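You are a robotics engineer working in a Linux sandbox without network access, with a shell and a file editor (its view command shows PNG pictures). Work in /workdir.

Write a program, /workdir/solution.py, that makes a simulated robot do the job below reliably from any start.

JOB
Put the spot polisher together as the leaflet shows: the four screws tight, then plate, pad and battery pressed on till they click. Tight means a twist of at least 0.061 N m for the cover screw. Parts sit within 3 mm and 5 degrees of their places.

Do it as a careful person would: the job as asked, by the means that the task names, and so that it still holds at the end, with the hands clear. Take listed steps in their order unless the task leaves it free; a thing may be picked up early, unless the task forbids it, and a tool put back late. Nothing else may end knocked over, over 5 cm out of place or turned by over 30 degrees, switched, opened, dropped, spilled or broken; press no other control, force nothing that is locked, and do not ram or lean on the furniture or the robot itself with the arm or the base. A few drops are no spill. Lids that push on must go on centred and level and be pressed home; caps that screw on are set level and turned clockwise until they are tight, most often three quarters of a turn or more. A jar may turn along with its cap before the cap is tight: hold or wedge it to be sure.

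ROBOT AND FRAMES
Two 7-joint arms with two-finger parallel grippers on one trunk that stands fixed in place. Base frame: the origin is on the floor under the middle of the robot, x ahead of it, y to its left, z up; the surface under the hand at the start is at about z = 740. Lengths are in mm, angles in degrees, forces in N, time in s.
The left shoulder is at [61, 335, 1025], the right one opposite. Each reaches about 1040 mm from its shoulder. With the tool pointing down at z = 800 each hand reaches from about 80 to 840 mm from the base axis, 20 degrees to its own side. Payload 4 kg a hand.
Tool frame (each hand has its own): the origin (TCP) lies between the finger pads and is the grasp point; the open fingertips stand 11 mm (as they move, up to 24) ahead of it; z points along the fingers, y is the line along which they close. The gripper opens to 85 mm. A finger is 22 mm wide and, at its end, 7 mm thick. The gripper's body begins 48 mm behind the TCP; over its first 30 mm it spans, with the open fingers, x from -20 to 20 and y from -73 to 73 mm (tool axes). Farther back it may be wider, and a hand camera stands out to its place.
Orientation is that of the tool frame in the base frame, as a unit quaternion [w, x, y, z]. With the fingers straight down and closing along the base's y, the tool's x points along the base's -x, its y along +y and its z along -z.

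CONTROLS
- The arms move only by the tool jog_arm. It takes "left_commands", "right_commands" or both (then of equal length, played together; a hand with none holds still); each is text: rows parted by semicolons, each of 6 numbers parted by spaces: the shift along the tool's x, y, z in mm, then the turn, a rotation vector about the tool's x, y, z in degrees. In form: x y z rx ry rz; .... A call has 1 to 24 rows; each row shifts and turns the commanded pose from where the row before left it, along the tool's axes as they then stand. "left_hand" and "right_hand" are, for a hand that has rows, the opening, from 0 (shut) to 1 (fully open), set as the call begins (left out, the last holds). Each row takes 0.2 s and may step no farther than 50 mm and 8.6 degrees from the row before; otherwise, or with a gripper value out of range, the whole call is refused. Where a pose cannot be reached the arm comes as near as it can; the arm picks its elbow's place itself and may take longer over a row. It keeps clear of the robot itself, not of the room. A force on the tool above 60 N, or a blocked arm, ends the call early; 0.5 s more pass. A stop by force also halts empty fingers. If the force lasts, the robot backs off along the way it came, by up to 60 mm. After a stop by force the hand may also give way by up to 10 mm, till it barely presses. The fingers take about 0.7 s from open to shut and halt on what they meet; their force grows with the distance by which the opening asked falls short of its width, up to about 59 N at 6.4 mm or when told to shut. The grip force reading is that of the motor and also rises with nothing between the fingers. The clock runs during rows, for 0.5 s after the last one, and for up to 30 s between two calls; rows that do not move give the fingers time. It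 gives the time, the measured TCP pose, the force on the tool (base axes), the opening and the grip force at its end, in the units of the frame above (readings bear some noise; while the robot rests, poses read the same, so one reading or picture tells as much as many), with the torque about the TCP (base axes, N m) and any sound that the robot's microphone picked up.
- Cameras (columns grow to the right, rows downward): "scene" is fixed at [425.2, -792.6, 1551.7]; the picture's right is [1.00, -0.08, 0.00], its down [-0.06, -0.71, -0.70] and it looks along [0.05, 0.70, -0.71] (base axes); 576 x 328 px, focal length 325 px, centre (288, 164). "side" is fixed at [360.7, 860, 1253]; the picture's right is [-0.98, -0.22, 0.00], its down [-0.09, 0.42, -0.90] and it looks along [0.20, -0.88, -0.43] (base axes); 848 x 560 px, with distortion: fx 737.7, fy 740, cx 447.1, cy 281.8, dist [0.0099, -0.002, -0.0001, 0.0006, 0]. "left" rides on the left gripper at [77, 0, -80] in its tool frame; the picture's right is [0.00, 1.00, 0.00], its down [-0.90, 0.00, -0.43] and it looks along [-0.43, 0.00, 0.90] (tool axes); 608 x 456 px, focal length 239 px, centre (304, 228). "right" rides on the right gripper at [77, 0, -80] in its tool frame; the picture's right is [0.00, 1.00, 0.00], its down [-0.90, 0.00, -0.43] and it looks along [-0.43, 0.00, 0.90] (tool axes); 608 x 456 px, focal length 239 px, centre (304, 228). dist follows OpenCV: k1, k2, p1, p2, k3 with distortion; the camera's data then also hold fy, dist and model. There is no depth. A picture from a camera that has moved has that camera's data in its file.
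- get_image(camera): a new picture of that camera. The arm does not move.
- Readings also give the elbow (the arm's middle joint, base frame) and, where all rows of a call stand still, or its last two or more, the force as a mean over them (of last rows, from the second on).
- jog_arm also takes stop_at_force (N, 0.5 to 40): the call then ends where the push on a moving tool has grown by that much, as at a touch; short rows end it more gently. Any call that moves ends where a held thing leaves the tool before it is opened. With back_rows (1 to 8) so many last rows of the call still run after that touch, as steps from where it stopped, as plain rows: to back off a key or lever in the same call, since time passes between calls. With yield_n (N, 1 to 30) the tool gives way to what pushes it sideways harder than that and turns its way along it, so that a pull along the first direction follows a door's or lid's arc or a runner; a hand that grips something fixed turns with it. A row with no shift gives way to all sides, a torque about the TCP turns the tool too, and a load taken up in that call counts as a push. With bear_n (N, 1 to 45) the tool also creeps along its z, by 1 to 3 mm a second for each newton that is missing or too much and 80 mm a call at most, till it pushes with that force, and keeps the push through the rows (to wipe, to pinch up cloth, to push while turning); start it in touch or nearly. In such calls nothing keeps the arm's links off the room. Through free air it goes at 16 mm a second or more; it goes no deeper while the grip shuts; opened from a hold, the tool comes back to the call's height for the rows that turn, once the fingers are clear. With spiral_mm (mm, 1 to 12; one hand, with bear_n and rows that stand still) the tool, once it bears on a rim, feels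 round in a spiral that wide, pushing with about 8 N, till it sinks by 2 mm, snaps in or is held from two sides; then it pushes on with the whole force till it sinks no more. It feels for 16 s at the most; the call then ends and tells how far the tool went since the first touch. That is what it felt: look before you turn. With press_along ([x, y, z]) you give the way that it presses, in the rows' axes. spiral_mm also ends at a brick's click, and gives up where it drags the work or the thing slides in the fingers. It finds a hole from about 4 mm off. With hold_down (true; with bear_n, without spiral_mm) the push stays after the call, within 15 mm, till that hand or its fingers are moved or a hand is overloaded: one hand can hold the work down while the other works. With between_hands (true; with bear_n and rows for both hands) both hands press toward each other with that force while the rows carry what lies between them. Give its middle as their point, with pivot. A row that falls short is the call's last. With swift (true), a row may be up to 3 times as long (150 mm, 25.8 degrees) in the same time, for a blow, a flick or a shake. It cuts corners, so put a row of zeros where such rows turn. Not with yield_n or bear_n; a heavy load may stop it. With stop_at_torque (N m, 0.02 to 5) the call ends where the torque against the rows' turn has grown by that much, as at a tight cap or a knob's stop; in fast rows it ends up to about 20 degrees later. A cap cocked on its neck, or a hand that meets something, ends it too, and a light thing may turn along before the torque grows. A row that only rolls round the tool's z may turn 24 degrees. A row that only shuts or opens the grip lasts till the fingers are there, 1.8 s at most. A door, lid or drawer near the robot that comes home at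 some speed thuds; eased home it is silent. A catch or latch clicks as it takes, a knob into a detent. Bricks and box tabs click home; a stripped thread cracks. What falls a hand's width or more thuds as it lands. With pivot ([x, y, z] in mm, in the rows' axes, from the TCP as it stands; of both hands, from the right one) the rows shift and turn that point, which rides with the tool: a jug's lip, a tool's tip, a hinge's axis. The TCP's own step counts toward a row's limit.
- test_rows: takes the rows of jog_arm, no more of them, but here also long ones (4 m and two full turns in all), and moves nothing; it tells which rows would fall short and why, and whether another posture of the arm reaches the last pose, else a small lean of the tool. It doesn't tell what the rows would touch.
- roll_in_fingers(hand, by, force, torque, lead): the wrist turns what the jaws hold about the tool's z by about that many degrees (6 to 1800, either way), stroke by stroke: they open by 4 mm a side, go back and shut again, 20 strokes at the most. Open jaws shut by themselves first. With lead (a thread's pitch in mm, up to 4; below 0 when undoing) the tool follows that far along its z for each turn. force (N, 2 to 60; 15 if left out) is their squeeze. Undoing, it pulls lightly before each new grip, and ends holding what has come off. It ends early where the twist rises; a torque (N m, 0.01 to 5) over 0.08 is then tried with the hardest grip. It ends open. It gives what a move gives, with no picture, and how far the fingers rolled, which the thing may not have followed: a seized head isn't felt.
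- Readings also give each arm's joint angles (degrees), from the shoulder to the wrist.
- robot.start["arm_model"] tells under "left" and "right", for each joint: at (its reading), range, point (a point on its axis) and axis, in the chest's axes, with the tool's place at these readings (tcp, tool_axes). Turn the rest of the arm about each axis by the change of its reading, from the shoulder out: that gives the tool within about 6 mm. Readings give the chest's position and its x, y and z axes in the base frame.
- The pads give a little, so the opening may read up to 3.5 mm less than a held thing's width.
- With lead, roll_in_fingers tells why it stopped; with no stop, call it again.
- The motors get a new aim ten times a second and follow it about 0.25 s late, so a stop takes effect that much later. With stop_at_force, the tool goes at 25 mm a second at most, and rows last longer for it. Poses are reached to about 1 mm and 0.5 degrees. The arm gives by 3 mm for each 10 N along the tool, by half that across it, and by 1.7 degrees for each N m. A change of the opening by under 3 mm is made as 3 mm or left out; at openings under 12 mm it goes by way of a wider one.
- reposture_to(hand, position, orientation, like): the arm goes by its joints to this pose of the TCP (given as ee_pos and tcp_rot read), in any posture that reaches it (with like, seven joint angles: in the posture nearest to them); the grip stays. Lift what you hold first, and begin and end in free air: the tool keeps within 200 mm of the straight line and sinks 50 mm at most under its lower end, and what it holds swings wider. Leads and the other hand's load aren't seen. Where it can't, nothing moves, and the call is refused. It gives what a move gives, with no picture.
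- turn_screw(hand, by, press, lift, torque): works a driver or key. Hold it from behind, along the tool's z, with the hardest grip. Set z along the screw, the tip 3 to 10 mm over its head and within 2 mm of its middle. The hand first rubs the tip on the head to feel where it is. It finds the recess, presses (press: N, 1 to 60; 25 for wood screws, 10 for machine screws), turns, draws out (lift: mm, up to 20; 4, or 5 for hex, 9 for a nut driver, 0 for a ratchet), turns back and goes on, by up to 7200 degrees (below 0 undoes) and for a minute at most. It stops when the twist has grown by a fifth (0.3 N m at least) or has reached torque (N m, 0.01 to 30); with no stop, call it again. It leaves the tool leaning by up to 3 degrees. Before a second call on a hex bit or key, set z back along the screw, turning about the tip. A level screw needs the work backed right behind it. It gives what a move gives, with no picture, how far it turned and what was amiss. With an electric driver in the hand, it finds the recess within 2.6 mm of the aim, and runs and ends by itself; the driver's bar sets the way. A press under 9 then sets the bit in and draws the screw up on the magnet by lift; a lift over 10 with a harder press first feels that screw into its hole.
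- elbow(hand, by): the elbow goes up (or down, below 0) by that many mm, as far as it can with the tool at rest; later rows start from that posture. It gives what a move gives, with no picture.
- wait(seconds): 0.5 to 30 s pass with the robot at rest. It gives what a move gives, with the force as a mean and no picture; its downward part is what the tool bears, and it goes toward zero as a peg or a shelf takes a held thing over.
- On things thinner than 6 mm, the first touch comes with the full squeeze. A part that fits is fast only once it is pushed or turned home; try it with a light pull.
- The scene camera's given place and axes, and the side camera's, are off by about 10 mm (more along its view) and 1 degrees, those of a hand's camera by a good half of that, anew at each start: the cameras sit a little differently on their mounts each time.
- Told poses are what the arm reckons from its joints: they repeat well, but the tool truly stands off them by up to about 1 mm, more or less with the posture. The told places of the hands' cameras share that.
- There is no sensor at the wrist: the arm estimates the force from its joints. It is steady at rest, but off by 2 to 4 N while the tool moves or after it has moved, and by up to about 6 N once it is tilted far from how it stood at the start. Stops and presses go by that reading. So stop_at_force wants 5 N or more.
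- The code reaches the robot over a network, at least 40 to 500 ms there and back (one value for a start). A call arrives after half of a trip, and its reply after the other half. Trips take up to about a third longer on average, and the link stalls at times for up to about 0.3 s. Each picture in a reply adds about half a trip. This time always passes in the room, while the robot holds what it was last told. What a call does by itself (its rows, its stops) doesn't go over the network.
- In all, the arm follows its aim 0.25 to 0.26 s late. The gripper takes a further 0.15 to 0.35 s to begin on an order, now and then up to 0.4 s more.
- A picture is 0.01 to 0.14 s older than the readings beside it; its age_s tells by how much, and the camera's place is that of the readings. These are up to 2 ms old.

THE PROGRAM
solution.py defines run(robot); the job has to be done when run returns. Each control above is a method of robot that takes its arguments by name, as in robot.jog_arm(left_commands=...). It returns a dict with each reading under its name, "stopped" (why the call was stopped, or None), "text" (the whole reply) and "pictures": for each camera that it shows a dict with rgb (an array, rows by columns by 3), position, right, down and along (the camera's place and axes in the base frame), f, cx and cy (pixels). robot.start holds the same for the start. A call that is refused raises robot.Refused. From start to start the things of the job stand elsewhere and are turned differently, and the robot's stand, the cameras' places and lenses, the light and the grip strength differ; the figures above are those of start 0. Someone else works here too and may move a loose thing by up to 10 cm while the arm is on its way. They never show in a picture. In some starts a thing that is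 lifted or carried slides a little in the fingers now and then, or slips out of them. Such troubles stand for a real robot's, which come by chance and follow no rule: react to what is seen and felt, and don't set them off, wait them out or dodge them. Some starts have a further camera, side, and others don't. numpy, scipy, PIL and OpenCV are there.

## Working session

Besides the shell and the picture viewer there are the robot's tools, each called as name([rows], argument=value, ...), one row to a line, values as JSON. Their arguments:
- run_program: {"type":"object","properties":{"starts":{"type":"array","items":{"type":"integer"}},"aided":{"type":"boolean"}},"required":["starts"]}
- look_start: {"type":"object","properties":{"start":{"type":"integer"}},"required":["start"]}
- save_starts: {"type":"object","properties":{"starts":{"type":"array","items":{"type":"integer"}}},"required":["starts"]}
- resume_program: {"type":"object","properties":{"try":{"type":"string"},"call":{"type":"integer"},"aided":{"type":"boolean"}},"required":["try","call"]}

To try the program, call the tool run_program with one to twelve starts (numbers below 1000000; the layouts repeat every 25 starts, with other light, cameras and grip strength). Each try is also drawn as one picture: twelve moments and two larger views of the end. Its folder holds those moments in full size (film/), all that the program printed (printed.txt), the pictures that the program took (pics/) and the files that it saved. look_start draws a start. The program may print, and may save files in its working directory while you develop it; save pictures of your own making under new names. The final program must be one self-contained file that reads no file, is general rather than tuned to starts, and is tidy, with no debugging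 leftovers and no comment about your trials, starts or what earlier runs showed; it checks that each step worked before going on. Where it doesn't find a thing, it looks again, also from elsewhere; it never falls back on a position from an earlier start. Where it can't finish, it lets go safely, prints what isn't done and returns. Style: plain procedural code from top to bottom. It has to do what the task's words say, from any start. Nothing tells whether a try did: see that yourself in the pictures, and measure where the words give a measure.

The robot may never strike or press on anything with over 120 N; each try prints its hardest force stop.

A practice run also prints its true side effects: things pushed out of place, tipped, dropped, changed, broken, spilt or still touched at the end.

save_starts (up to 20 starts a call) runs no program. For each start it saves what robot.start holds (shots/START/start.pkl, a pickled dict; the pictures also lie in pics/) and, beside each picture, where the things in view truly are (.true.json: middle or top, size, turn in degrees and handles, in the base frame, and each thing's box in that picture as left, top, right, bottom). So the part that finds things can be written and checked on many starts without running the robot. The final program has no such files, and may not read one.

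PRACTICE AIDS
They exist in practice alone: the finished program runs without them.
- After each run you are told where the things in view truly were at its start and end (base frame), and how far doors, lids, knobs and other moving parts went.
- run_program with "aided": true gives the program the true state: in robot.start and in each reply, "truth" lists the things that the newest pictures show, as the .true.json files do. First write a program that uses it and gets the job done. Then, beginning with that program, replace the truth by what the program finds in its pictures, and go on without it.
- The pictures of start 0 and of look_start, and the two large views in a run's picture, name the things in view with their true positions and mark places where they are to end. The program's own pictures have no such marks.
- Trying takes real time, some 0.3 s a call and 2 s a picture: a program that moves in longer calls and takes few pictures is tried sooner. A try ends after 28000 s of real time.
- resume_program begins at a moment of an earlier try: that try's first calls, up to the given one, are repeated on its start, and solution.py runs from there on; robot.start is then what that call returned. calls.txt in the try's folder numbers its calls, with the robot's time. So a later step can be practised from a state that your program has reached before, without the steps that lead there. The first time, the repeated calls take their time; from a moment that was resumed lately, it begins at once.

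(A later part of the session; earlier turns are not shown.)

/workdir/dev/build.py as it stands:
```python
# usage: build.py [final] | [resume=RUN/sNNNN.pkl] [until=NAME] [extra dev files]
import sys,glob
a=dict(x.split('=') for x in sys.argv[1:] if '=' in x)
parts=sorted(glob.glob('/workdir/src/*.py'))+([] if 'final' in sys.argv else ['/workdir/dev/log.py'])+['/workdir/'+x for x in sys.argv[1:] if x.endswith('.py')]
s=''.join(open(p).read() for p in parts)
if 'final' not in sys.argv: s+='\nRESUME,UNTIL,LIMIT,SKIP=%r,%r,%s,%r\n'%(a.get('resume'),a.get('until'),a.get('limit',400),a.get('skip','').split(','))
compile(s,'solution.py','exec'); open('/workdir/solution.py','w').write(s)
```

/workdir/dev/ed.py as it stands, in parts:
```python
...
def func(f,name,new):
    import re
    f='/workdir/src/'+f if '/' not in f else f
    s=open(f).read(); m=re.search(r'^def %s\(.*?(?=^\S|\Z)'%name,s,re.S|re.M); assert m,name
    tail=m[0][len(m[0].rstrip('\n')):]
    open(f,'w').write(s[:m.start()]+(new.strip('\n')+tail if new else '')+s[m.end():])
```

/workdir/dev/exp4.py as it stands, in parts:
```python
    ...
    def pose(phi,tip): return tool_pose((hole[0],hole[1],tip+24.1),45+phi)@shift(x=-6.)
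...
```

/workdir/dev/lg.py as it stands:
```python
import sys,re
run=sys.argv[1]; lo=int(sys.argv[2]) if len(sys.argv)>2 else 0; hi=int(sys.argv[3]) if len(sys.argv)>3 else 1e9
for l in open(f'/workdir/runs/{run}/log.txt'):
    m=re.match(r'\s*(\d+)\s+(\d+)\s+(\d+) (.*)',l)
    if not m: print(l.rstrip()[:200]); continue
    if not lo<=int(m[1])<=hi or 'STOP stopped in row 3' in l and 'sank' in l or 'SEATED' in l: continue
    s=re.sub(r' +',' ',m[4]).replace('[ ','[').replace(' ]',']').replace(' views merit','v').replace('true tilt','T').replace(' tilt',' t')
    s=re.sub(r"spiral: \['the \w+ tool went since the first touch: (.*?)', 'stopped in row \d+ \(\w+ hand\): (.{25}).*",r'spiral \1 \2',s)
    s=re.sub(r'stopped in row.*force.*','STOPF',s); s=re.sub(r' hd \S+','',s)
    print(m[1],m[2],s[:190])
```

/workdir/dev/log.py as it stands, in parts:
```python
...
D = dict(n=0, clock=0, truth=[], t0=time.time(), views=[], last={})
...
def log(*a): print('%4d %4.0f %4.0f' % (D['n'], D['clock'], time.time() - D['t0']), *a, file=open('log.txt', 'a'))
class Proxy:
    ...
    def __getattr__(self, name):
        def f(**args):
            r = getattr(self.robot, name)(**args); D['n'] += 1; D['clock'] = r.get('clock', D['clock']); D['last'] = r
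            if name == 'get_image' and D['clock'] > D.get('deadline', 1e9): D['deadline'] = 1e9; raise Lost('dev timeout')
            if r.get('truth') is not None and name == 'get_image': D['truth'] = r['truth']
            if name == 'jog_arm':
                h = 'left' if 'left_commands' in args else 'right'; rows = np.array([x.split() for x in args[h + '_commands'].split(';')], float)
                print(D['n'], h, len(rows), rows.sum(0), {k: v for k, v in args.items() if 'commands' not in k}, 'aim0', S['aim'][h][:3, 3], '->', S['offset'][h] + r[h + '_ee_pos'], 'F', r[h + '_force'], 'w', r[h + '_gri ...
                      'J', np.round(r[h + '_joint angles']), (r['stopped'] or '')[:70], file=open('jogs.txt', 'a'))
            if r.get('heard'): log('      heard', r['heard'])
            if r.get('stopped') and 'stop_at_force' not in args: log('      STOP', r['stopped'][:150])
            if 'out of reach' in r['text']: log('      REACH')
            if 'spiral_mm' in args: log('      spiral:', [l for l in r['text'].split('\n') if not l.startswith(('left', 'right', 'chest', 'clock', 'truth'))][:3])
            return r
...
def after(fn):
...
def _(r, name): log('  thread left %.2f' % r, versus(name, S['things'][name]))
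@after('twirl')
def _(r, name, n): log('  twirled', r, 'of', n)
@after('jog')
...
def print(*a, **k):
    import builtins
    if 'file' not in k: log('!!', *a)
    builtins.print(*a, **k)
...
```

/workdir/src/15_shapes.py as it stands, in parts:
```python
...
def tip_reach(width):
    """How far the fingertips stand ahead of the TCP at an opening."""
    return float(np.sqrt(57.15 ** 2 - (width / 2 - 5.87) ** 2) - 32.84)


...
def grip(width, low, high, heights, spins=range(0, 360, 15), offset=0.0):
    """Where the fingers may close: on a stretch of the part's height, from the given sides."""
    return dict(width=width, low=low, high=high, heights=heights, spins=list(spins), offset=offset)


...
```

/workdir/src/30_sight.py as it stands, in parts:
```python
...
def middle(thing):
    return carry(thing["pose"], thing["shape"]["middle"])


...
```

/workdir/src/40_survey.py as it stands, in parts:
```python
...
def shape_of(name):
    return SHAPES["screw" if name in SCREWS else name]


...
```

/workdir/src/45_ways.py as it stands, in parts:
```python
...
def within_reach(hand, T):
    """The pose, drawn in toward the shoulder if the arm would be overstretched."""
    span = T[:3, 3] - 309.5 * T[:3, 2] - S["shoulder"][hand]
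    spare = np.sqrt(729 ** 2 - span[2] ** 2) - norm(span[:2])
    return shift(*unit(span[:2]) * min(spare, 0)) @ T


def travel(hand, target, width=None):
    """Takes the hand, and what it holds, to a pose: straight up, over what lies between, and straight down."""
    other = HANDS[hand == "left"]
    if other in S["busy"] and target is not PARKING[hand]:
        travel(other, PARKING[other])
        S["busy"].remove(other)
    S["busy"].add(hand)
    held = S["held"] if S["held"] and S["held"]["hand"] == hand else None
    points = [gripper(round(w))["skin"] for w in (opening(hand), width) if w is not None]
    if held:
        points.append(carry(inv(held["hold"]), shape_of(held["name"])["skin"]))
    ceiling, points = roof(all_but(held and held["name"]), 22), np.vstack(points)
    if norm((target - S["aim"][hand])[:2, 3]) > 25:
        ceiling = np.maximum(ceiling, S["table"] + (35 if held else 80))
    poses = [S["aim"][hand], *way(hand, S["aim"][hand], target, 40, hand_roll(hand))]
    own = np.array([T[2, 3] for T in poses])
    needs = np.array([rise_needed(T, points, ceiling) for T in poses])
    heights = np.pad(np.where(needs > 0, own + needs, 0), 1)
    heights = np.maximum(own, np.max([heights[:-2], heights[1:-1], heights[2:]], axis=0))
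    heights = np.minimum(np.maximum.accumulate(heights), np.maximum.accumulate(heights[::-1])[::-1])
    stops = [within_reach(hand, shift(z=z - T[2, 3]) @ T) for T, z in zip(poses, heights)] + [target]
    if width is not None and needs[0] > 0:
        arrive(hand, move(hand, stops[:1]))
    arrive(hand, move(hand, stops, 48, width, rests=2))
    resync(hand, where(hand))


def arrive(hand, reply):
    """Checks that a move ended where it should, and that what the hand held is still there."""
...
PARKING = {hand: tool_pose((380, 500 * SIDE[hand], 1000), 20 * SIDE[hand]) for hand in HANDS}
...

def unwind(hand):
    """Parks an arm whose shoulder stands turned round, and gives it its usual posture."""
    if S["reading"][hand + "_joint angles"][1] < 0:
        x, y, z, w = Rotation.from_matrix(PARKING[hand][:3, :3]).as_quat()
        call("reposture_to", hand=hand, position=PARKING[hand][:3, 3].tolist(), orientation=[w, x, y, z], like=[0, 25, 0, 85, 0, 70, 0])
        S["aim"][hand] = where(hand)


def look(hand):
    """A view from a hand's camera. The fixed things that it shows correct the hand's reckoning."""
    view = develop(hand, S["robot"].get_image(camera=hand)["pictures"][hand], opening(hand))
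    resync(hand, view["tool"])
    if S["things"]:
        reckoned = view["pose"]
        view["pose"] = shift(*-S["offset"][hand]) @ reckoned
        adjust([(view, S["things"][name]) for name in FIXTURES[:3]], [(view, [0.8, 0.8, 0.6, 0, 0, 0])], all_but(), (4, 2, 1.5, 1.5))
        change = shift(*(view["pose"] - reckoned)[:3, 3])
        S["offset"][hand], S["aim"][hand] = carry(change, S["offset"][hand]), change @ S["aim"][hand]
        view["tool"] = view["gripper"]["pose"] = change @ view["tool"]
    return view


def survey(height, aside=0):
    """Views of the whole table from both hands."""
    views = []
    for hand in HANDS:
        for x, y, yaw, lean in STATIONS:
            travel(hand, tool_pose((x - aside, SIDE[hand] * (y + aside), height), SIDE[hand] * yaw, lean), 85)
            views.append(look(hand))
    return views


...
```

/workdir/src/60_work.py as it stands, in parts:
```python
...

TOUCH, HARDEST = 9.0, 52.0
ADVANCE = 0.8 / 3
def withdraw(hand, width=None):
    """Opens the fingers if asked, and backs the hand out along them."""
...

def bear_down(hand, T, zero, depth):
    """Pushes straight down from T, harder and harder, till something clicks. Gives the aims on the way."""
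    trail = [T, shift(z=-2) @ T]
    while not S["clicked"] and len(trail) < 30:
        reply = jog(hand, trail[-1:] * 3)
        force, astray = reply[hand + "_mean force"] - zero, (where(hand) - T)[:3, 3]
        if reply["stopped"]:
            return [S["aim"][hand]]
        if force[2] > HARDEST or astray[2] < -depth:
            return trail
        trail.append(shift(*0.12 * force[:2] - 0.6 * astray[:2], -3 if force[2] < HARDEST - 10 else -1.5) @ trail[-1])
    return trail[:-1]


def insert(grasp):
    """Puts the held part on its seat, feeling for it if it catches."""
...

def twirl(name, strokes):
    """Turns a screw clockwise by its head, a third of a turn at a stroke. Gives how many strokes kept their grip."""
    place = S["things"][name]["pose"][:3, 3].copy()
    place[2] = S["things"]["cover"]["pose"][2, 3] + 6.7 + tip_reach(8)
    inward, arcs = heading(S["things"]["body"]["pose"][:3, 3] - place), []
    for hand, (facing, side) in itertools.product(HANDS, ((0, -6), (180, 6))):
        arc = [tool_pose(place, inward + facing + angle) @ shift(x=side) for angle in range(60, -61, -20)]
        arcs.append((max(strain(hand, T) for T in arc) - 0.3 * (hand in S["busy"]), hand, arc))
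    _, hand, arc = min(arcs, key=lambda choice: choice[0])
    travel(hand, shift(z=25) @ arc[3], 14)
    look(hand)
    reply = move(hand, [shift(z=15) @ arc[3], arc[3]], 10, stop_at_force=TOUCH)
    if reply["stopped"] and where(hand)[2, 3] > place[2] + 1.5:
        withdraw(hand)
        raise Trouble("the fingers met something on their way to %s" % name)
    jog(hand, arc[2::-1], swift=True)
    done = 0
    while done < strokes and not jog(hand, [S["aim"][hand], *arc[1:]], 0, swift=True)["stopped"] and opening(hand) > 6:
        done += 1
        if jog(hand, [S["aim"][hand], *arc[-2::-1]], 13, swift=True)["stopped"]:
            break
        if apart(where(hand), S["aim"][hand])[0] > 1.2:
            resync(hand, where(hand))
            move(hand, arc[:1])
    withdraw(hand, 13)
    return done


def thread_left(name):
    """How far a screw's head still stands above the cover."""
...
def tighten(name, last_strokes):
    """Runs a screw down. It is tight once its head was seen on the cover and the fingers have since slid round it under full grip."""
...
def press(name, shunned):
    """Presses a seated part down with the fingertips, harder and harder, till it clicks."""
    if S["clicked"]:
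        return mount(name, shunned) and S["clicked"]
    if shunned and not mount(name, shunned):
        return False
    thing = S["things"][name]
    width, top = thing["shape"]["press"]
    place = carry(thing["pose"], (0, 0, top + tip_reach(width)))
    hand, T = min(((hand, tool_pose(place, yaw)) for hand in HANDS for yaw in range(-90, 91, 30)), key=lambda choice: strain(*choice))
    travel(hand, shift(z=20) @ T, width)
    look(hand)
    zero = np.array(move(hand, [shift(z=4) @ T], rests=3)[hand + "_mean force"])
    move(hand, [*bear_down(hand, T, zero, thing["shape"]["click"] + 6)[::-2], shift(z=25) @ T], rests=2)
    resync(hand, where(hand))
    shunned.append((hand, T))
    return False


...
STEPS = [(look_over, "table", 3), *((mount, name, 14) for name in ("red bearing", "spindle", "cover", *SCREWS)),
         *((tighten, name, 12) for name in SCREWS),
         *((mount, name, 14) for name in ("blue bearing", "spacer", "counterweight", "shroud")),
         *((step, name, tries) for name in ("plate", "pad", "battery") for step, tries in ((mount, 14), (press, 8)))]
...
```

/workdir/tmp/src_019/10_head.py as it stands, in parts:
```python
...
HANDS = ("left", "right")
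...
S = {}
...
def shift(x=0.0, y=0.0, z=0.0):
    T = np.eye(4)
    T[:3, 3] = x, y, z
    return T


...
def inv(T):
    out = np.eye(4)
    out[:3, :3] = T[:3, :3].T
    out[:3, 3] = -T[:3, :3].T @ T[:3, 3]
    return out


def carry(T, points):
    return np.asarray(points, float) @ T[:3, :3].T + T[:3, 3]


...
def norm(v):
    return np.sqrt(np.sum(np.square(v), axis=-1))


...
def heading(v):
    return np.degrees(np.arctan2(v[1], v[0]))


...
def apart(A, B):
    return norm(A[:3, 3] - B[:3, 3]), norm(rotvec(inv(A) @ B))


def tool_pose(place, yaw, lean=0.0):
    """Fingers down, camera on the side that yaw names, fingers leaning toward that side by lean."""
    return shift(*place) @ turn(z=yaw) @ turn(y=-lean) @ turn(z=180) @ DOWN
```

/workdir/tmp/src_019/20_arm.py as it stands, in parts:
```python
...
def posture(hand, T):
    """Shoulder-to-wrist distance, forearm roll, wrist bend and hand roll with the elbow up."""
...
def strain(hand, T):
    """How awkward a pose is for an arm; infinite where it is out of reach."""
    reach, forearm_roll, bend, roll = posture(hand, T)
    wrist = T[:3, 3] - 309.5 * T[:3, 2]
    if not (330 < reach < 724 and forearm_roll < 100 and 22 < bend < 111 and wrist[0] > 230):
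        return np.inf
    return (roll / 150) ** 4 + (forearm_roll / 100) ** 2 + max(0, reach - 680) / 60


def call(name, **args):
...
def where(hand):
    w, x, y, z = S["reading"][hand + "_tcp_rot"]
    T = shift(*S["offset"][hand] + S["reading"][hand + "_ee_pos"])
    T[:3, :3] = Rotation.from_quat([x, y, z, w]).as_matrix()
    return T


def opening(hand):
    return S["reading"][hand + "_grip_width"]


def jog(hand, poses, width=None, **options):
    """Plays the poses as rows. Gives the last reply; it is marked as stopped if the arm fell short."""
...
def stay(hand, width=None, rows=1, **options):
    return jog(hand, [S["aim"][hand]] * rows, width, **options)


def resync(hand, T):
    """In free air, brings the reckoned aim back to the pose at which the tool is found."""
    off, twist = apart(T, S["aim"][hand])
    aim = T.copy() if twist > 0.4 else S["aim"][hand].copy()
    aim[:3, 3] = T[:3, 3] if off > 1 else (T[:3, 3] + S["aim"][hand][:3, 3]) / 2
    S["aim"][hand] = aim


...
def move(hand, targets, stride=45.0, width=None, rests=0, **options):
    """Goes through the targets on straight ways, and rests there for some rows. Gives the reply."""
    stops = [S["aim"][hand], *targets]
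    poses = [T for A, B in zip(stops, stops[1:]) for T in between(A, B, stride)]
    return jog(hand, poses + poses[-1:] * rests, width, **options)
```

```bash
cd /workdir && python3 - <<'EOF'
import sys; sys.path.insert(0,'dev'); from ed import *
f='src/45_ways.py'
s=open(f).read(); a=s.index('def unwind'); b=s.index('def look(hand)'); s=s[:a]+s[b:]
s=s.replace('''def travel(hand''','''def unwind(hand):
    """Lifts an arm whose shoulder or wrist has turned over, or is at a stop, and parks it in its usual posture."""
    joints, (x, y, z, w) = S["reading"][hand + "_joint angles"], Rotation.from_matrix(PARKING[hand][:3, :3]).as_quat()
    if min(joints[1], joints[5]) < 0 or np.abs(joints).max() > 174.3:
        for height in 920, 1000:
            move(hand, [within_reach(hand, shift(z=max(0, height - S["aim"][hand][2, 3])) @ S["aim"][hand])])
        reply = call("reposture_to", hand=hand, position=PARKING[hand][:3, 3].tolist(), orientation=[w, x, y, z],
                     like=[0, 25, 0, 85, 0, 70, 0])
        S["aim"][hand] = where(hand)
        arrive(hand, reply)


def travel(hand''',1).replace('''    S["busy"].add(hand)
''','''    S["busy"].add(hand)
    unwind(hand)
''',1)
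open(f,'w').write(s)
sub('src/60_work.py','''    for hand in HANDS:
        unwind(hand)
''','')
sub('src/20_arm.py','+ max(0, reach - 680) / 60','+ max(0, reach - 680) / 60 + max(0, 34 - bend) / 12')
sub('dev/log.py',"            if r.get('heard')","            if name == 'reposture_to': log('      REPOSTURE', args['hand'], r['stopped'])\n            if r.get('heard')")
EOF
cat > dev/x_torque.py <<'EOF'

def probe(name, limits, rate):
    place = S["things"][name]["pose"][:3, 3].copy()
    place[2] = S["things"]["cover"]["pose"][2, 3] + 6.7 + tip_reach(8)
    inward, arcs = heading(S["things"]["body"]["pose"][:3, 3] - place), []
    for hand, (facing, side) in itertools.product(HANDS, ((0, -6), (180, 6))):
        arc = [tool_pose(place, inward + facing + angle) @ shift(x=side) for angle in range(60, -61, -5)]
        arcs.append((max(strain(hand, T) for T in arc) - 0.3 * (hand in S["busy"]), hand, arc))
    _, hand, arc = min(arcs, key=lambda choice: choice[0])
    travel(hand, shift(z=25) @ arc[12], 14); look(hand)
    move(hand, [shift(z=15) @ arc[12], arc[12]], 10, stop_at_force=TOUCH)
    for lim in limits:
        resync(hand, where(hand)); move(hand, [arc[4]], rests=1); stay(hand, 0)
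        r = jog(hand, arc[5:21], stop_at_torque=lim)
        ang = apart(where(hand), arc[4])[1]; g = r[hand + '_grip_force']
        stay(hand, 13); look(hand)
        log('  probe', lim, 'went %.0f' % ang, 'g', g, 'M', r[hand + '_wrist_torque'], (r['stopped'] or '')[:90], [(t['yaw'], t['centre'][2]) for t in D['truth'] if t['name'] == 'cover screw' and t['centre'][2] > 790])
    withdraw(hand, 13)
def experiment(name, notes):
    twirl(name, 3); probe(name, (0.04, 0.06, 0.08, 0.1, 0.06), 5)
    twirl(name, 19); probe(name, (0.04, 0.06, 0.08, 0.1, 0.12, 0.15, 0.2, 0.3, 0.4, 0.07, 0.07, 0.07), 5)
    return True
_begin2 = begin
def begin(robot):
    _begin2(robot); STEPS[:] = [(experiment, 'screw 1', 1)]
EOF
python3 dev/build.py resume=021_start12/s0157.pkl limit=2000 dev/x_torque.py; sed -n 156,159p runs/021_start12/calls.txt | cut -c1-120
```

```text
156 372.5 s jog_arm
157 372.6 s get_image
158 377.6 s jog_arm
159 381.9 s jog_arm
```

resume_program(try="021_start12", call=157, aided=true)

```text
start 12: the program ran to its end; ended at 677 s after 165 calls; force stops 0; side effects: none; picture: runs/022_start12/film.png
truly, at the start (base frame, mm): small red bearing middle [766.0, 120.0, 746.0], turned 45.0 degrees; spindle gear middle [601.0, -195.0, 791.0], turned -117.0 degrees; gear cover middle [472.0, 340.0, 751.0], turned -4.0 degrees; large blue bearing middle [752.0, 175.0, 747.0], turned 176.0 degrees; spindle spacer middle [506.0, 247.0, 744.0], turned 13.0 degrees; brass counterweight middle [721.0, 412.0, 746.0], turned 150.0 degrees; head shroud middle [728.0, -79.0, 761.0], turned -100.0 degrees; cover screw middle [755.0, -330.0, 743.0], turned 15.0 degrees; cover screw middle [667.0, -331.0, 743.0], turned -19.0 degrees; cover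 screw middle [495.0, -106.0, 743.0], turned 145.0 degrees; cover screw middle [501.0, -232.0, 743.0], turned 45.0 degrees; backing plate middle [803.0, -232.0, 755.0], turned -15.0 degrees; spot pad middle [698.0, 93.0, 751.0], turned 143.0 degrees; slim battery pack middle [421.0, -100.0, 769.0], turned 161.0 degrees; tee hex key middle [605.0, -295.0, 797.0], turned -90.0 degrees
truly, at the end (base frame, mm): small red bearing middle [580.0, 140.0, 788.0], turned -52.0 degrees; spindle gear middle [580.0, 140.0, 825.0], turned -59.0 degrees; gear cover middle [580.0, 140.0, 814.0], turned 0.0 degrees; large blue bearing middle [752.0, 175.0, 747.0], turned 176.0 degrees; spindle spacer middle [506.0, 247.0, 744.0], turned 13.0 degrees; brass counterweight middle [721.0, 412.0, 746.0], turned 150.0 degrees; head shroud middle [728.0, -79.0, 761.0], turned -100.0 degrees; cover screw middle [755.0, -330.0, 743.0], turned 15.0 degrees; cover screw middle [553.0, 167.0, 802.0], turned 107.0 degrees; cover screw middle [495.0, -106.0, 743.0], turned 145.0 degrees; cover screw middle [501.0, -232.0, 743.0], turned 45.0 degrees; backing plate middle [803.0, -232.0, 755.0], turned -15.0 degrees; spot pad middle [698.0, 93.0, 751.0], turned 143.0 degrees; slim battery pack middle [421.0, -100.0, 769.0], turned 161.0 degrees; tee hex key middle [605.0, -294.0, 797.0], turned -90.0 degrees
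The spot polisher is assembled.
```

```bash
cd /workdir; cut -c1-230 runs/022_start12/log.txt
```

```text
 157    0  510 == experiment screw 1
 170  399  562   twirled 3 of 3
 177  410  580       STOP stopped in row 6 (left hand): the torque grew by the amount asked; the commanded pose is now the measured one
 179  412  583   probe 0.04 went 22 g 29.1 M [0.11, 0.0, -0.05] stopped in row 6 (left hand): the torque grew by the amount asked; the commanded pose is n [(90.0, 806.0)]
 182  416  588       STOP stopped in row 3 (left hand): the torque grew by the amount asked; the commanded pose is now the measured one
 184  417  591   probe 0.06 went 3 g 29.2 M [0.16, 0.48, 0.06] stopped in row 3 (left hand): the torque grew by the amount asked; the commanded pose is n [(88.0, 806.0)]
 189  426  611   probe 0.08 went 80 g 28.8 M [0.3, -0.11, 0.12]  [(7.0, 806.0)]
 194  436  631   probe 0.1 went 80 g 28.7 M [0.08, -0.02, 0.05]  [(-66.0, 806.0)]
 199  446  653   probe 0.06 went 80 g 28.3 M [-0.01, -0.26, -0.14]  [(-143.0, 806.0)]
 251  564  924   twirled 19 of 19
 258  574  940       STOP stopped in row 2 (left hand): the torque grew by the amount asked; the commanded pose is now the measured one
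 260  576  945   probe 0.04 went 1 g 28.4 M [-0.21, 0.16, -0.06] stopped in row 2 (left hand): the torque grew by the amount asked; the commanded pose is n [(108.0, 802.0)]
 263  579  951       STOP stopped in row 2 (left hand): the torque grew by the amount asked; the commanded pose is now the measured one
 265  580  954   probe 0.06 went 3 g 29.2 M [0.06, 0.12, 0.01] stopped in row 2 (left hand): the torque grew by the amount asked; the commanded pose is n [(108.0, 802.0)]
 268  584  959       STOP stopped in row 2 (left hand): the torque grew by the amount asked; the commanded pose is now the measured one
 270  585  962   probe 0.08 went 0 g 28.8 M [-0.16, 0.25, 0.04] stopped in row 2 (left hand): the torque grew by the amount asked; the commanded pose is n [(108.0, 802.0)]
 273  590  972       STOP stopped in row 8 (left hand): the torque grew by the amount asked; the commanded pose is now the measured one
 275  592  975   probe 0.1 went 35 g 28.4 M [0.2, 0.13, -0.06] stopped in row 8 (left hand): the torque grew by the amount asked; the commanded pose is n [(108.0, 802.0)]
 278  596  984       STOP stopped in row 2 (left hand): the torque grew by the amount asked; the commanded pose is now the measured one
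 280  597  987   probe 0.12 went 2 g 28.5 M [0.26, 0.21, 0.05] stopped in row 2 (left hand): the torque grew by the amount asked; the commanded pose is n [(108.0, 802.0)]
 283  603 1000       STOP stopped in row 11 (left hand): the torque grew by the amount asked; the commanded pose is now the measured one
 285  605 1004   probe 0.15 went 46 g 28.4 M [0.13, 0.22, 0.07] stopped in row 11 (left hand): the torque grew by the amount asked; the commanded pose is  [(108.0, 802.0)]
 288  612 1018       STOP stopped in row 10 (left hand): the torque grew by the amount asked; the commanded pose is now the measured one
 290  613 1022   probe 0.2 went 45 g 28.4 M [0.34, -0.04, 0.15] stopped in row 10 (left hand): the torque grew by the amount asked; the commanded pose is  [(108.0, 802.0)]
 295  623 1042   probe 0.3 went 80 g 29.4 M [0.01, 0.04, 0.04]  [(107.0, 802.0)]
 300  633 1060   probe 0.4 went 80 g 28.8 M [-0.02, -0.19, 0.07]  [(107.0, 802.0)]
 303  638 1068       STOP stopped in row 2 (left hand): the torque grew by the amount asked; the commanded pose is now the measured one
 305  639 1071   probe 0.07 went 0 g 29.0 M [0.24, 0.17, 0.06] stopped in row 2 (left hand): the torque grew by the amount asked; the commanded pose is n [(107.0, 802.0)]
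 308  645 1084       STOP stopped in row 10 (left hand): the torque grew by the amount asked; the commanded pose is now the measured one
 310  646 1088   probe 0.07 went 41 g 29.1 M [0.02, 0.13, 0.02] stopped in row 10 (left hand): the torque grew by the amount asked; the commanded pose is  [(107.0, 802.0)]
 313  651 1097       STOP stopped in row 3 (left hand): the torque grew by the amount asked; the commanded pose is now the measured one
 315  653 1102   probe 0.07 went 9 g 28.9 M [0.08, 0.23, -0.04] stopped in row 3 (left hand): the torque grew by the amount asked; the commanded pose is n [(107.0, 802.0)]
 317  656 1106 !! The spot polisher is assembled.
 321  675 1130       REPOSTURE right None
```

```bash
cd /workdir && for r in runs/0{15,16,17,18,19,21}_*; do [ -f $r/log.txt ] && echo -n "$(basename $r | cut -c10-):$(grep -h took $r/log.txt | grep -o ' g [0-9.]*' | awk '{if($2>m)m=$2}END{printf "%d",m}')/$(grep -c 'slipped' $r/log.txt)of$(grep -c took $r/log.txt) "; done; echo; ls runs/014_start75/*.png; python3 - <<'EOF'
from PIL import Image
im=Image.open('/workdir/start0/pics/000_side.png'); print(im.size)
import glob
print(glob.glob('/workdir/runs/014_start75/pics/*.png')[:40])
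EOF
```

```text
0:0/0of0 25:0/0of0 50:0/0of0 75:0/0of0 0:58/0of2 15:42/0of2 20:59/0of5 6:56/0of5 0:59/0of3 15:43/0of3 20:58/0of3 6:55/0of3 0:58/0of6 11:49/0of20 20:59/0of17 3:39/2of20 0:59/1of17 4:40/1of17 5:62/0of8 7:0/0of0 12:29/0of5 5:63/0of16 7:49/3of18 9:60/0of17 
runs/014_start75/film.png
runs/014_start75/x01_s.png
runs/014_start75/x02_turned.png
runs/014_start75/x03_turned.png
runs/014_start75/x04_turned.png
runs/014_start75/x05_turned.png
runs/014_start75/x06_turned.png
runs/014_start75/x07_turned.png
runs/014_start75/x08_turned.png
runs/014_start75/x09_turned.png
runs/014_start75/x10_turned.png
runs/014_start75/x11_turned.png
(848, 560)
['/workdir/runs/014_start75/pics/151_right.png', '/workdir/runs/014_start75/pics/158_right.png', '/workdir/runs/014_start75/pics/127_left.png', '/workdir/runs/014_start75/pics/191_right.png', '/workdir/runs/014_start75/pics/163_right.png', '/workdir/runs/014_start75/pics/180_right.png', '/workdir/runs/014_start75/pics/186_right.png', '/workdir/runs/014_start75/pics/175_right.png', '/workdir/runs/014_start75/pics/169_right.png', '/workdir/runs/014_start75/pics/140_right.png', '/workdir/runs/014_start75/pics/146_right.png']
```

```bash
cd /workdir && cat > dev/x_torque.py <<'EOF'

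def yaws(hand):
    look(hand); return [(t['yaw'], t['centre'][2]) for t in D['truth'] if t['name'] == 'cover screw' and t['centre'][2] > 790]
def experiment(name, notes):
    twirl(name, 22); hand = 'left'
    place = S["things"][name]["pose"][:3, 3].copy()
    place[2] = S["things"]["cover"]["pose"][2, 3] + 6.7 + tip_reach(8)
    inward = heading(S["things"]["body"]["pose"][:3, 3] - place)
    facing, side = min(((0, -6), (180, 6)), key=lambda c: max(strain(hand, tool_pose(place, inward + c[0] + a)) for a in (-60, 0, 60)))
    T = tool_pose(place, inward + facing) @ shift(x=side)
    log('  yaw', yaws(hand))
    for rep in range(2):
        move(hand, [shift(z=15) @ T, T], 10, 14, rests=2); stay(hand, 0)
        z = np.array(stay(hand, rows=3)[hand + '_mean force'])
        o = []
        for k in range(1, 8):
            G = T @ shift(x=np.sign(side) * 0) 
            G = T @ shift(x=-np.sign(side) * 0.0) @ shift(z=-2.0 * k) if rep else T @ shift(x=-np.sign(side) * 2.0 * k)
            r = jog(hand, [G]); f = (np.array(r[hand + '_force']) - z) @ T[:3, :3]; d = carry(inv(T), where(hand)[:3, 3])
            log('   drag', rep, k, 'F', f, 'moved', d, 'w', opening(hand), 'g', r[hand + '_grip_force'], (r['stopped'] or '')[:30])
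            if r['stopped'] or opening(hand) < 5: break
        stay(hand, 14); resync(hand, where(hand)); move(hand, [shift(z=20) @ where(hand)], rests=2); resync(hand, where(hand))
        log('  yaw', yaws(hand))
    top = place.copy(); top[2] = S["things"]["cover"]["pose"][2, 3] + 11 + tip_reach(0)
    for force in 25, 45, 45:
        arc = [tool_pose(top, inward + facing + a) for a in range(50, -51, -5)]
        move(hand, [shift(z=10) @ arc[0], shift(z=2) @ arc[0]], 10, 0, rests=2); resync(hand, where(hand))
        r = stay(hand, rows=12, bear_n=force); S['aim'][hand] = arc[0]
        r = jog(hand, arc[1:], bear_n=force)
        log('  press roll', force, 'F', r[hand + '_force'], 'at', where(hand)[:3, 3] - top, (r['stopped'] or '')[:60])
        S['aim'][hand] = where(hand); move(hand, [shift(z=35) @ where(hand)], 10, rests=2); resync(hand, where(hand))
        log('  yaw', yaws(hand))
    return True
_begin2 = begin
def begin(robot):
    _begin2(robot); STEPS[:] = [(experiment, 'screw 1', 1)]
EOF
python3 dev/build.py resume=021_start12/s0157.pkl limit=2000 dev/x_torque.py; for r in 019_start4 021_start7; do python3 dev/lg.py $r | awk '/mount battery/,0' | grep "press aim\|heard\|==" | cut -c1-120; done
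```

```text
480 1075 == mount battery
498 1112  press aim [580.5 -180.8 841.] at [580.6 -180.1 843.] F [-0.33, -1.48, 3.39]
499 1113  press aim [580.5 -181.5 838.] at [580.9 -180.4 841.9] F [-2.13, -0.43, 6.6]
500 1114  press aim [580. -181.8 835.] at [580.5 -180.3 837.4] F [0.08, -0.28, 3.51]
501 1115  press aim [580.1 -182.2 832.] at [580.5 -180.5 836.8] F [-0.72, -0.35, 7.58]
502 1117  press aim [580. -182.4 829.] at [580.6 -180.4 836.3] F [-1.47, 0.99, 11.22]
503 1118  press aim [579.9 -182.6 826.] at [580.5 -180.5 835.2] F [-2.72, 1.04, 14.26]
504 1119  press aim [579.6 -182.6 823.] at [580.5 -180.4 835.1] F [-4.41, 0.37, 20.02]
505 1120  heard snap
505 1120  press aim [579.1 -182.9 820.] at [580.5 -180.4 831.5] F [-1.98, -0.42, 18.3]
515 1134 == press battery
501 1154 == mount battery
520 1198  press aim [578.6 -80.3 836.6] at [579.1 -80.5 838.3] F [0.2, -0.36, 4.34]
521 1200  press aim [578.3 -80.2 833.6] at [578.9 -80.5 837.4] F [0.01, -0.12, 6.34]
522 1201  press aim [578.2 -80.1 830.6] at [579.1 -80.2 833.2] F [1.43, -0.28, 4.69]
523 1202  press aim [578.1 -80.2 827.6] at [579.1 -80.1 832.7] F [2.24, -0.52, 6.41]
524 1204  press aim [578.2 -80.5 824.6] at [579. -80.6 831.7] F [0.53, 1.29, 9.04]
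525 1205  press aim [578. -80.1 821.6] at [579. -80.5 831.7] F [-0.09, 0.74, 12.48]
526 1206  press aim [577.8 -79.9 818.6] at [578.8 -80.9 829.9] F [-0.46, 0.95, 14.36]
527 1208  press aim [577.7 -79.5 815.6] at [578.8 -80.4 828.4] F [-0.53, 1.22, 18.0]
528 1209  heard snap
528 1209  press aim [577.6 -79.3 812.6] at [578.8 -80.7 826.4] F [0.5, 0.84, 17.92]
538 1229 == press battery
```

resume_program(try="021_start12", call=157, aided=true)

```text
start 12: the program ran to its end; ended at 603 s after 101 calls; force stops 0; side effects: none; picture: runs/023_start12/film.png
truly, at the start (base frame, mm): small red bearing middle [766.0, 120.0, 746.0], turned 45.0 degrees; spindle gear middle [601.0, -195.0, 791.0], turned -117.0 degrees; gear cover middle [472.0, 340.0, 751.0], turned -4.0 degrees; large blue bearing middle [752.0, 175.0, 747.0], turned 176.0 degrees; spindle spacer middle [506.0, 247.0, 744.0], turned 13.0 degrees; brass counterweight middle [721.0, 412.0, 746.0], turned 150.0 degrees; head shroud middle [728.0, -79.0, 761.0], turned -100.0 degrees; cover screw middle [755.0, -330.0, 743.0], turned 15.0 degrees; cover screw middle [667.0, -331.0, 743.0], turned -19.0 degrees; cover screw middle [495.0, -106.0, 743.0], turned 145.0 degrees; cover screw middle [501.0, -232.0, 743.0], turned 45.0 degrees; backing plate middle [803.0, -232.0, 755.0], turned -15.0 degrees; spot pad middle [698.0, 93.0, 751.0], turned 143.0 degrees; slim battery pack middle [421.0, -100.0, 769.0], turned 161.0 degrees; tee hex key middle [605.0, -295.0, 797.0], turned -90.0 degrees
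truly, at the end (base frame, mm): spindle gear middle [580.0, 140.0, 825.0], turned -59.0 degrees; gear cover middle [581.0, 140.0, 814.0], turned 0.0 degrees; large blue bearing middle [752.0, 175.0, 747.0], turned 176.0 degrees; spindle spacer middle [506.0, 247.0, 744.0], turned 13.0 degrees; brass counterweight middle [721.0, 412.0, 746.0], turned 150.0 degrees; head shroud middle [728.0, -79.0, 761.0], turned -100.0 degrees; cover screw middle [755.0, -330.0, 743.0], turned 15.0 degrees; cover screw middle [553.0, 167.0, 802.0], turned 105.0 degrees; cover screw middle [495.0, -106.0, 743.0], turned 145.0 degrees; cover screw middle [501.0, -232.0, 743.0], turned 45.0 degrees; backing plate middle [803.0, -232.0, 755.0], turned -15.0 degrees; spot pad middle [698.0, 93.0, 751.0], turned 143.0 degrees; slim battery pack middle [421.0, -100.0, 769.0], turned 161.0 degrees; tee hex key middle [605.0, -294.0, 797.0], turned -90.0 degrees
The spot polisher is assembled.
```

```bash
cd /workdir; cut -c1-200 runs/023_start12/log.txt
```

```text
 157    0    0 == experiment screw 1
 212  514  293   twirled 22 of 22
 213  514  294   yaw [(109.0, 802.0)]
 217  521  304    drag 0 1 F [-3.8  1.2 -1.4] moved [ 0.2 -0.1 -0.1] w 7.1 g 29.1 
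 218  522  306    drag 0 2 F [-6.   1.1 -2.1] moved [ 0.3 -0.1 -0.2] w 7.1 g 28.6 
 219  522  308    drag 0 3 F [-10.7   1.4  -3.2] moved [ 0.6  0.  -0.4] w 7.1 g 28.5 
 220  523  310    drag 0 4 F [-13.    1.6  -4.1] moved [ 0.6 -0.1 -0.4] w 7.1 g 28.6 
 221  524  312    drag 0 5 F [-16.5   1.7  -5.2] moved [ 0.9 -0.1 -0.5] w 7.1 g 28.6 
 222  525  314    drag 0 6 F [-18.9   1.8  -6.2] moved [ 1.1 -0.1 -0.5] w 7.1 g 29.0 
 223  526  315    drag 0 7 F [-22.4   1.2  -6.5] moved [ 2.1 -0.  -0.2] w 7.1 g 29.2 
 226  528  320   yaw [(109.0, 802.0)]
 230  534  329    drag 1 1 F [ 1.3 -0.7  4.6] moved [-0.1 -0.1 -0.2] w 7.1 g 28.6 
 231  535  330    drag 1 2 F [ 1.9 -1.  10.3] moved [-0.1 -0.1 -0.2] w 7.1 g 28.9 
 232  536  332    drag 1 3 F [ 2.1 -1.  13.7] moved [-0.1 -0.1 -0.4] w 7.1 g 29.0 
 233  536  334    drag 1 4 F [ 3.  -1.4 17.5] moved [ 0.  -0.3 -0.7] w 7.1 g 28.3 
 234  538  336       STOP stopped in row 1 (left hand): the held thing left the tool; the commanded pose is now the measured one
 234  538  336    drag 1 5 F [-0.1  0.1  3. ] moved [  0.3  -0.6 -11.4] w 0.0 g 20.6 stopped in row 1 (left hand): 
 237  540  339   yaw [(109.0, 802.0)]
 240  550  356   press roll 25 F [-6.3, -1.0, 26.8] at [ 0.8 -3.1 -0.1] 
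 242  552  360   yaw [(108.0, 802.0)]
 245  564  383   press roll 45 F [-11.6, 0.6, 44.8] at [ 1.5 -3.4 -0.7] 
 247  566  387   yaw [(107.0, 802.0)]
 250  578  408   press roll 45 F [-11.1, -0.5, 44.9] at [ 1.1 -3.7 -0.6] 
 252  580  413   yaw [(105.0, 802.0)]
 252  580  413 !! The spot polisher is assembled.
 257  600  433       REPOSTURE right None
```

```bash
cd /workdir && python3 - <<'EOF'
import sys; sys.path.insert(0,'dev'); from ed import *
f='src/60_work.py'
sub(f,'''def twirl(name, strokes):
    """Turns a screw clockwise by its head, a third of a turn at a stroke. Gives how many strokes kept their grip."""
    place = S["things"][name]["pose"][:3, 3].copy()
    place[2] = S["things"]["cover"]["pose"][2, 3] + 6.7 + tip_reach(8)
    inward, arcs = heading(S["things"]["body"]["pose"][:3, 3] - place), []
    for hand, (facing, side) in itertools.product(HANDS, ((0, -6), (180, 6))):
        arc = [tool_pose(place, inward + facing + angle) @ shift(x=side) for angle in range(60, -61, -20)]
        arcs.append((max(strain(hand, T) for T in arc) - 0.3 * (hand in S["busy"]), hand, arc))
    _, hand, arc = min(arcs, key=lambda choice: choice[0])
    travel''','''def stroke(name, height, aside):
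    """A hand and its poses for a third of a turn clockwise about a screw, at a height above the cover's underside."""
    place = np.r_[S["things"][name]["pose"][:2, 3], S["things"]["cover"]["pose"][2, 3] + height]
    inward, choices = heading(S["things"]["body"]["pose"][:3, 3] - place), []
    for hand, (facing, side) in itertools.product(HANDS, ((0, -aside), (180, aside))):
        arc = [tool_pose(place, inward + facing + angle) @ shift(x=side) for angle in range(60, -61, -20)]
        choices.append((max(strain(hand, T) for T in arc) - 0.3 * (hand in S["busy"]), hand, arc))
    return min(choices, key=lambda choice: choice[0])[1:]


def twirl(name, strokes):
    """Turns a screw by the sides of its head. Gives the force of the grip for each stroke that kept it."""
    hand, arc = stroke(name, 6.7 + tip_reach(8), 6)
    travel''')
sub(f,'where(hand)[2, 3] > place[2] + 1.5','where(hand)[2, 3] > arc[3][2, 3] + 1.5')
sub(f,'''    done = 0
    while done < strokes and not jog(hand, [S["aim"][hand], *arc[1:]], 0, swift=True)["stopped"] and opening(hand) > 6:
        done += 1
''','''    grips = []
    while len(grips) < strokes and not jog(hand, [S["aim"][hand], *arc[1:]], 0, swift=True)["stopped"] and opening(hand) > 6:
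        grips.append(S["reading"][hand + "_grip_force"])
''')
sub(f,'''    withdraw(hand, 13)
    return done
''','''    withdraw(hand, 13)
    return grips


def wring(name):
    """Twists a screw with the shut fingertips bearing on its head, which needs no strong grip."""
    hand, arc = stroke(name, 11 + tip_reach(0), 0)
    load = bear_down(hand, arc[0], approach(hand, arc[0], 0), 3, 44)[-1] @ inv(arc[0])
    for _ in range(3):
        arrive(hand, move(hand, [load @ arc[0], load @ arc[-1], shift(z=4) @ arc[-1], shift(z=4) @ arc[0]], 8))
    withdraw(hand)
''')
func(f,'tighten','''def tighten(name, last_grips):
    """Runs a screw down. It is tight once its head was seen on the cover and the fingers have since slid round it.

    They slide at about 0.003 N m for each newton of their grip, or of their push on the head."""
    height = thread_left(name) if last_grips else shape_of(name)["thread"]
    if height > 0.5:
        last_grips[:] = [0]
        twirl(name, round(height / ADVANCE) + 1)
        return False
    last_grips += twirl(name, 5 - len(last_grips))
    if len(last_grips) == 5 and min(last_grips[1:]) < 44:
        wring(name)
    return len(last_grips) == 5
''')
sub(f,'''def bear_down(hand, T, zero, depth):''','''def approach(hand, T, width):
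    """Brings the empty fingers just above a pose. Gives the force that the arm reads there, in free air."""
    travel(hand, shift(z=20) @ T, width)
    look(hand)
    return np.array(move(hand, [shift(z=4) @ T], rests=3)[hand + "_mean force"])


def bear_down(hand, T, zero, depth, hardest=52):''')
sub(f,'force[2] > HARDEST or','force[2] > hardest or'); sub(f,'force[2] < HARDEST - 10','force[2] < hardest - 10'); sub(f,'TOUCH, HARDEST = 9.0, 52.0','TOUCH = 9.0')
sub(f,'''    travel(hand, shift(z=20) @ T, width)
    look(hand)
    zero = np.array(move(hand, [shift(z=4) @ T], rests=3)[hand + "_mean force"])
    move(hand, [*bear_down(hand, T, zero, thing["shape"]["click"] + 6)[::-2], shift(z=25) @ T], rests=2)
''','''    trail = bear_down(hand, T, approach(hand, T, width), thing["shape"]["click"] + 6)
    move(hand, [*trail[::-2], shift(z=25) @ T], rests=2)
''')
sub('dev/log.py',"log('  twirled', r, 'of', n)","log('  twirled', len(r), 'of', n, 'grips', r and (min(r), max(r)), truth_yaw(name))\n@after('wring')\ndef _(r, name): look(min(S['busy'])); log('  wrung', truth_yaw(name))\ndef truth_yaw(name):\n    return [t['yaw'] for t in D['truth'] if t['name'] == 'cover screw' and norm((t['centre'] - middle(S['things'][name]))[:2]) < 5]")
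sub('dev/log.py',"@after('twirl')\ndef _(r, name, n): log(","@after('twirl')\ndef _(r, name, n): look(min(S['busy'])); log(")
EOF
python3 dev/build.py limit=900
```

```text
(no output)
```

run_program(starts=[12,14,21,22], aided=true)

```text
start 12: the program ran to its end; ended at 1948 s after 883 calls; force stops 0; side effects: none; picture: runs/024_start12/film.png
truly, at the start (base frame, mm): small red bearing middle [766.0, 120.0, 746.0], turned 45.0 degrees; spindle gear middle [601.0, -195.0, 791.0], turned -117.0 degrees; gear cover middle [472.0, 340.0, 751.0], turned -4.0 degrees; large blue bearing middle [752.0, 175.0, 747.0], turned 176.0 degrees; spindle spacer middle [506.0, 247.0, 744.0], turned 13.0 degrees; brass counterweight middle [721.0, 412.0, 746.0], turned 150.0 degrees; head shroud middle [728.0, -79.0, 761.0], turned -100.0 degrees; cover screw middle [755.0, -330.0, 743.0], turned 15.0 degrees; cover screw middle [667.0, -331.0, 743.0], turned -19.0 degrees; cover screw middle [495.0, -106.0, 743.0], turned 145.0 degrees; cover screw middle [501.0, -232.0, 743.0], turned 45.0 degrees; backing plate middle [803.0, -232.0, 755.0], turned -15.0 degrees; spot pad middle [698.0, 93.0, 751.0], turned 143.0 degrees; slim battery pack middle [421.0, -100.0, 769.0], turned 161.0 degrees; tee hex key middle [605.0, -295.0, 797.0], turned -90.0 degrees
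truly, at the end (base frame, mm): small red bearing middle [580.0, 140.0, 788.0], turned -124.0 degrees; spindle gear middle [580.0, 140.0, 825.0], turned -61.0 degrees; gear cover middle [581.0, 140.0, 814.0], turned 0.0 degrees; large blue bearing middle [580.0, 140.0, 825.0], turned -137.0 degrees; spindle spacer middle [580.0, 140.0, 836.0], turned -5.0 degrees; brass counterweight middle [581.0, 135.0, 847.0], turned -90.0 degrees; head shroud middle [580.0, 140.0, 830.0], turned -48.0 degrees; cover screw middle [607.0, 113.0, 802.0], turned -135.0 degrees; cover screw middle [607.0, 167.0, 802.0], turned 138.0 degrees; cover screw middle [553.0, 167.0, 802.0], turned 106.0 degrees; backing plate middle [580.0, 140.0, 869.0], turned 64.0 degrees; spot pad middle [580.0, 140.0, 889.0], turned 101.0 degrees; slim battery pack middle [580.0, -80.0, 809.0], turned 91.0 degrees; tee hex key middle [605.0, -294.0, 797.0], turned -90.0 degrees
The spot polisher is assembled.

start 14: the program ran to its end; ended at 1953 s after 904 calls; force stops 0; side effects: none; picture: runs/024_start14/film.png
truly, at the start (base frame, mm): small red bearing middle [565.0, 254.0, 746.0], turned -135.0 degrees; spindle gear middle [655.0, -459.0, 780.0], turned 1.0 degrees; gear cover middle [635.0, 241.0, 751.0], turned 4.0 degrees; large blue bearing middle [589.0, 174.0, 747.0], turned -123.0 degrees; spindle spacer middle [510.0, 186.0, 744.0], turned -154.0 degrees; brass counterweight middle [431.0, 178.0, 746.0], turned 10.0 degrees; head shroud middle [769.0, 251.0, 761.0], turned 72.0 degrees; cover screw middle [463.0, -251.0, 743.0], turned 165.0 degrees; cover screw middle [424.0, -425.0, 743.0], turned -96.0 degrees; cover screw middle [657.0, -262.0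, 743.0], turned 78.0 degrees; cover screw middle [427.0, -268.0, 743.0], turned -123.0 degrees; backing plate middle [433.0, -170.0, 755.0], turned -111.0 degrees; spot pad middle [677.0, -52.0, 751.0], turned 178.0 degrees; slim battery pack middle [736.0, -444.0, 770.0], turned -93.0 degrees; tee hex key middle [605.0, -395.0, 797.0], turned -90.0 degrees
truly, at the end (base frame, mm): small red bearing middle [580.0, 40.0, 788.0], turned -66.0 degrees; spindle gear middle [580.0, 40.0, 825.0], turned -130.0 degrees; gear cover middle [580.0, 40.0, 814.0], turned 90.0 degrees; large blue bearing middle [580.0, 40.0, 825.0], turned 156.0 degrees; spindle spacer middle [581.0, 40.0, 836.0], turned -104.0 degrees; brass counterweight middle [580.0, 36.0, 847.0], turned -91.0 degrees; head shroud middle [580.0, 40.0, 830.0], turned -156.0 degrees; cover screw middle [607.0, 13.0, 802.0], turned -68.0 degrees; cover screw middle [553.0, 13.0, 802.0], turned -87.0 degrees; cover screw middle [607.0, 67.0, 802.0], turned 7.0 degrees; cover screw middle [553.0, 67.0, 802.0], turned 105.0 degrees; backing plate middle [580.0, 40.0, 869.0], turned 102.0 degrees; spot pad middle [580.0, 40.0, 889.0], turned -71.0 degrees; slim battery pack middle [580.0, -181.0, 809.0], turned -90.0 degrees; tee hex key middle [605.0, -395.0, 797.0], turned -90.0 degrees
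The spot polisher is assembled.

start 21: the program ran to its end; ended at 1243 s after 373 calls; force stops 0; side effects: none; picture: runs/024_start21/film.png
truly, at the start (base frame, mm): small red bearing middle [507.0, -71.0, 746.0], turned -82.0 degrees; spindle gear middle [808.0, -272.0, 780.0], turned -93.0 degrees; gear cover middle [666.0, 205.0, 751.0], turned 179.0 degrees; large blue bearing middle [775.0, -35.0, 747.0], turned -144.0 degrees; spindle spacer middle [698.0, 12.0, 744.0], turned -85.0 degrees; brass counterweight middle [386.0, 141.0, 746.0], turned -44.0 degrees; head shroud middle [688.0, 89.0, 761.0], turned -76.0 degrees; cover screw middle [658.0, -32.0, 743.0], turned -174.0 degrees; cover screw middle [484.0, -298.0, 743.0], turned 115.0 degrees; cover screw middle [457.0, -160.0, 743.0], turned -142.0 degrees; cover screw middle [553.0, -258.0, 743.0], turned 42.0 degrees; backing plate middle [711.0, 342.0, 755.0], turned -139.0 degrees; spot pad middle [685.0, -105.0, 751.0], turned -175.0 degrees; slim battery pack middle [599.0, -250.0, 769.0], turned 92.0 degrees; tee hex key middle [605.0, -395.0, 797.0], turned -90.0 degrees
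truly, at the end (base frame, mm): small red bearing middle [580.0, 41.0, 788.0], turned -76.0 degrees; spindle gear middle [581.0, 40.0, 825.0], turned -50.0 degrees; gear cover middle [580.0, 40.0, 814.0], turned -180.0 degrees; large blue bearing middle [775.0, -35.0, 747.0], turned -144.0 degrees; spindle spacer middle [698.0, 12.0, 744.0], turned -85.0 degrees; brass counterweight middle [386.0, 141.0, 746.0], turned -44.0 degrees; head shroud middle [688.0, 89.0, 761.0], turned -76.0 degrees; cover screw middle [553.0, 67.0, 807.0], turned 168.0 degrees; cover screw middle [607.0, 13.0, 807.0], turned 141.0 degrees; cover screw middle [553.0, 13.0, 807.0], turned -106.0 degrees; cover screw middle [553.0, -258.0, 743.0], turned 42.0 degrees; backing plate middle [711.0, 342.0, 755.0], turned -139.0 degrees; spot pad middle [685.0, -105.0, 751.0], turned -175.0 degrees; slim battery pack middle [599.0, -250.0, 769.0], turned 92.0 degrees; tee hex key middle [605.0, -395.0, 797.0], turned -90.0 degrees
the fingers did not close on the screw 1 as they should; trying again
there is no way to get at the screw 4; trying again
there is no way to get at the screw 4; trying again
there is no way to get at the screw 4; trying again
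there is no way to get at the screw 4; trying again
there is no way to get at the screw 4; trying again
there is no way to get at the screw 4; trying again
there is no way to get at the screw 4; trying again
there is no way to get at the screw 4; trying again
there is no way to get at the screw 4; trying again
there is no way to get at the screw 4; trying again
there is no way to get at the screw 4; trying again
there is no way to get at the screw 4; trying again
there is no way to get at the screw 4; trying again
there is no way to get at the screw 4; trying again
Stopped: the work on the screw 4 does not check out. Not done: mount screw 4, tighten screw 1, tighten screw 2, tighten screw 3, tighten screw 4, mount blue bearing, mount spacer, mount counterweight, mount shroud, mount plate, press plate, mount pad, press pad, mount battery, press battery.

start 22: the program ran to its end; ended at 2254 s after 966 calls; force stops 0; side effects: none; picture: runs/024_start22/film.png
truly, at the start (base frame, mm): small red bearing middle [759.0, 133.0, 746.0], turned 58.0 degrees; spindle gear middle [796.0, 12.0, 780.0], turned -54.0 degrees; gear cover middle [676.0, 131.0, 751.0], turned -160.0 degrees; large blue bearing middle [476.0, 16.0, 747.0], turned -90.0 degrees; spindle spacer middle [805.0, -202.0, 744.0], turned 175.0 degrees; brass counterweight middle [529.0, 204.0, 746.0], turned 64.0 degrees; head shroud middle [599.0, 296.0, 761.0], turned 54.0 degrees; cover screw middle [737.0, -14.0, 743.0], turned -2.0 degrees; cover screw middle [810.0, -272.0, 743.0], turned 18.0 degrees; cover screw middle [706.0, -341.0, 754.0], turned -151.0 degrees; cover screw middle [760.0, -185.0, 743.0], turned 17.0 degrees; backing plate middle [695.0, -82.0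, 755.0], turned 149.0 degrees; spot pad middle [456.0, -139.0, 751.0], turned -8.0 degrees; slim battery pack middle [580.0, -495.0, 769.0], turned -78.0 degrees; tee hex key middle [605.0, -395.0, 797.0], turned -90.0 degrees
truly, at the end (base frame, mm): small red bearing middle [580.0, 40.0, 788.0], turned 161.0 degrees; spindle gear middle [580.0, 40.0, 825.0], turned -87.0 degrees; gear cover middle [580.0, 40.0, 814.0], turned 180.0 degrees; large blue bearing middle [580.0, 40.0, 825.0], turned -101.0 degrees; spindle spacer middle [581.0, 40.0, 836.0], turned 172.0 degrees; brass counterweight middle [581.0, 35.0, 847.0], turned -89.0 degrees; head shroud middle [580.0, 40.0, 830.0], turned -16.0 degrees; cover screw middle [607.0, 67.0, 802.0], turned 66.0 degrees; cover screw middle [553.0, 67.0, 802.0], turned 131.0 degrees; cover screw middle [553.0, 13.0, 802.0], turned -124.0 degrees; cover screw middle [607.0, 13.0, 802.0], turned -64.0 degrees; backing plate middle [580.0, 40.0, 869.0], turned 164.0 degrees; spot pad middle [580.0, 40.0, 889.0], turned -117.0 degrees; slim battery pack middle [580.0, -180.0, 809.0], turned -90.0 degrees; tee hex key middle [605.0, -395.0, 797.0], turned -90.0 degrees
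the screw 3 is no longer where it was; trying again
the screw 4 slipped out; trying again
the counterweight slipped out; trying again
the pad slipped out; trying again
The spot polisher is assembled.
```

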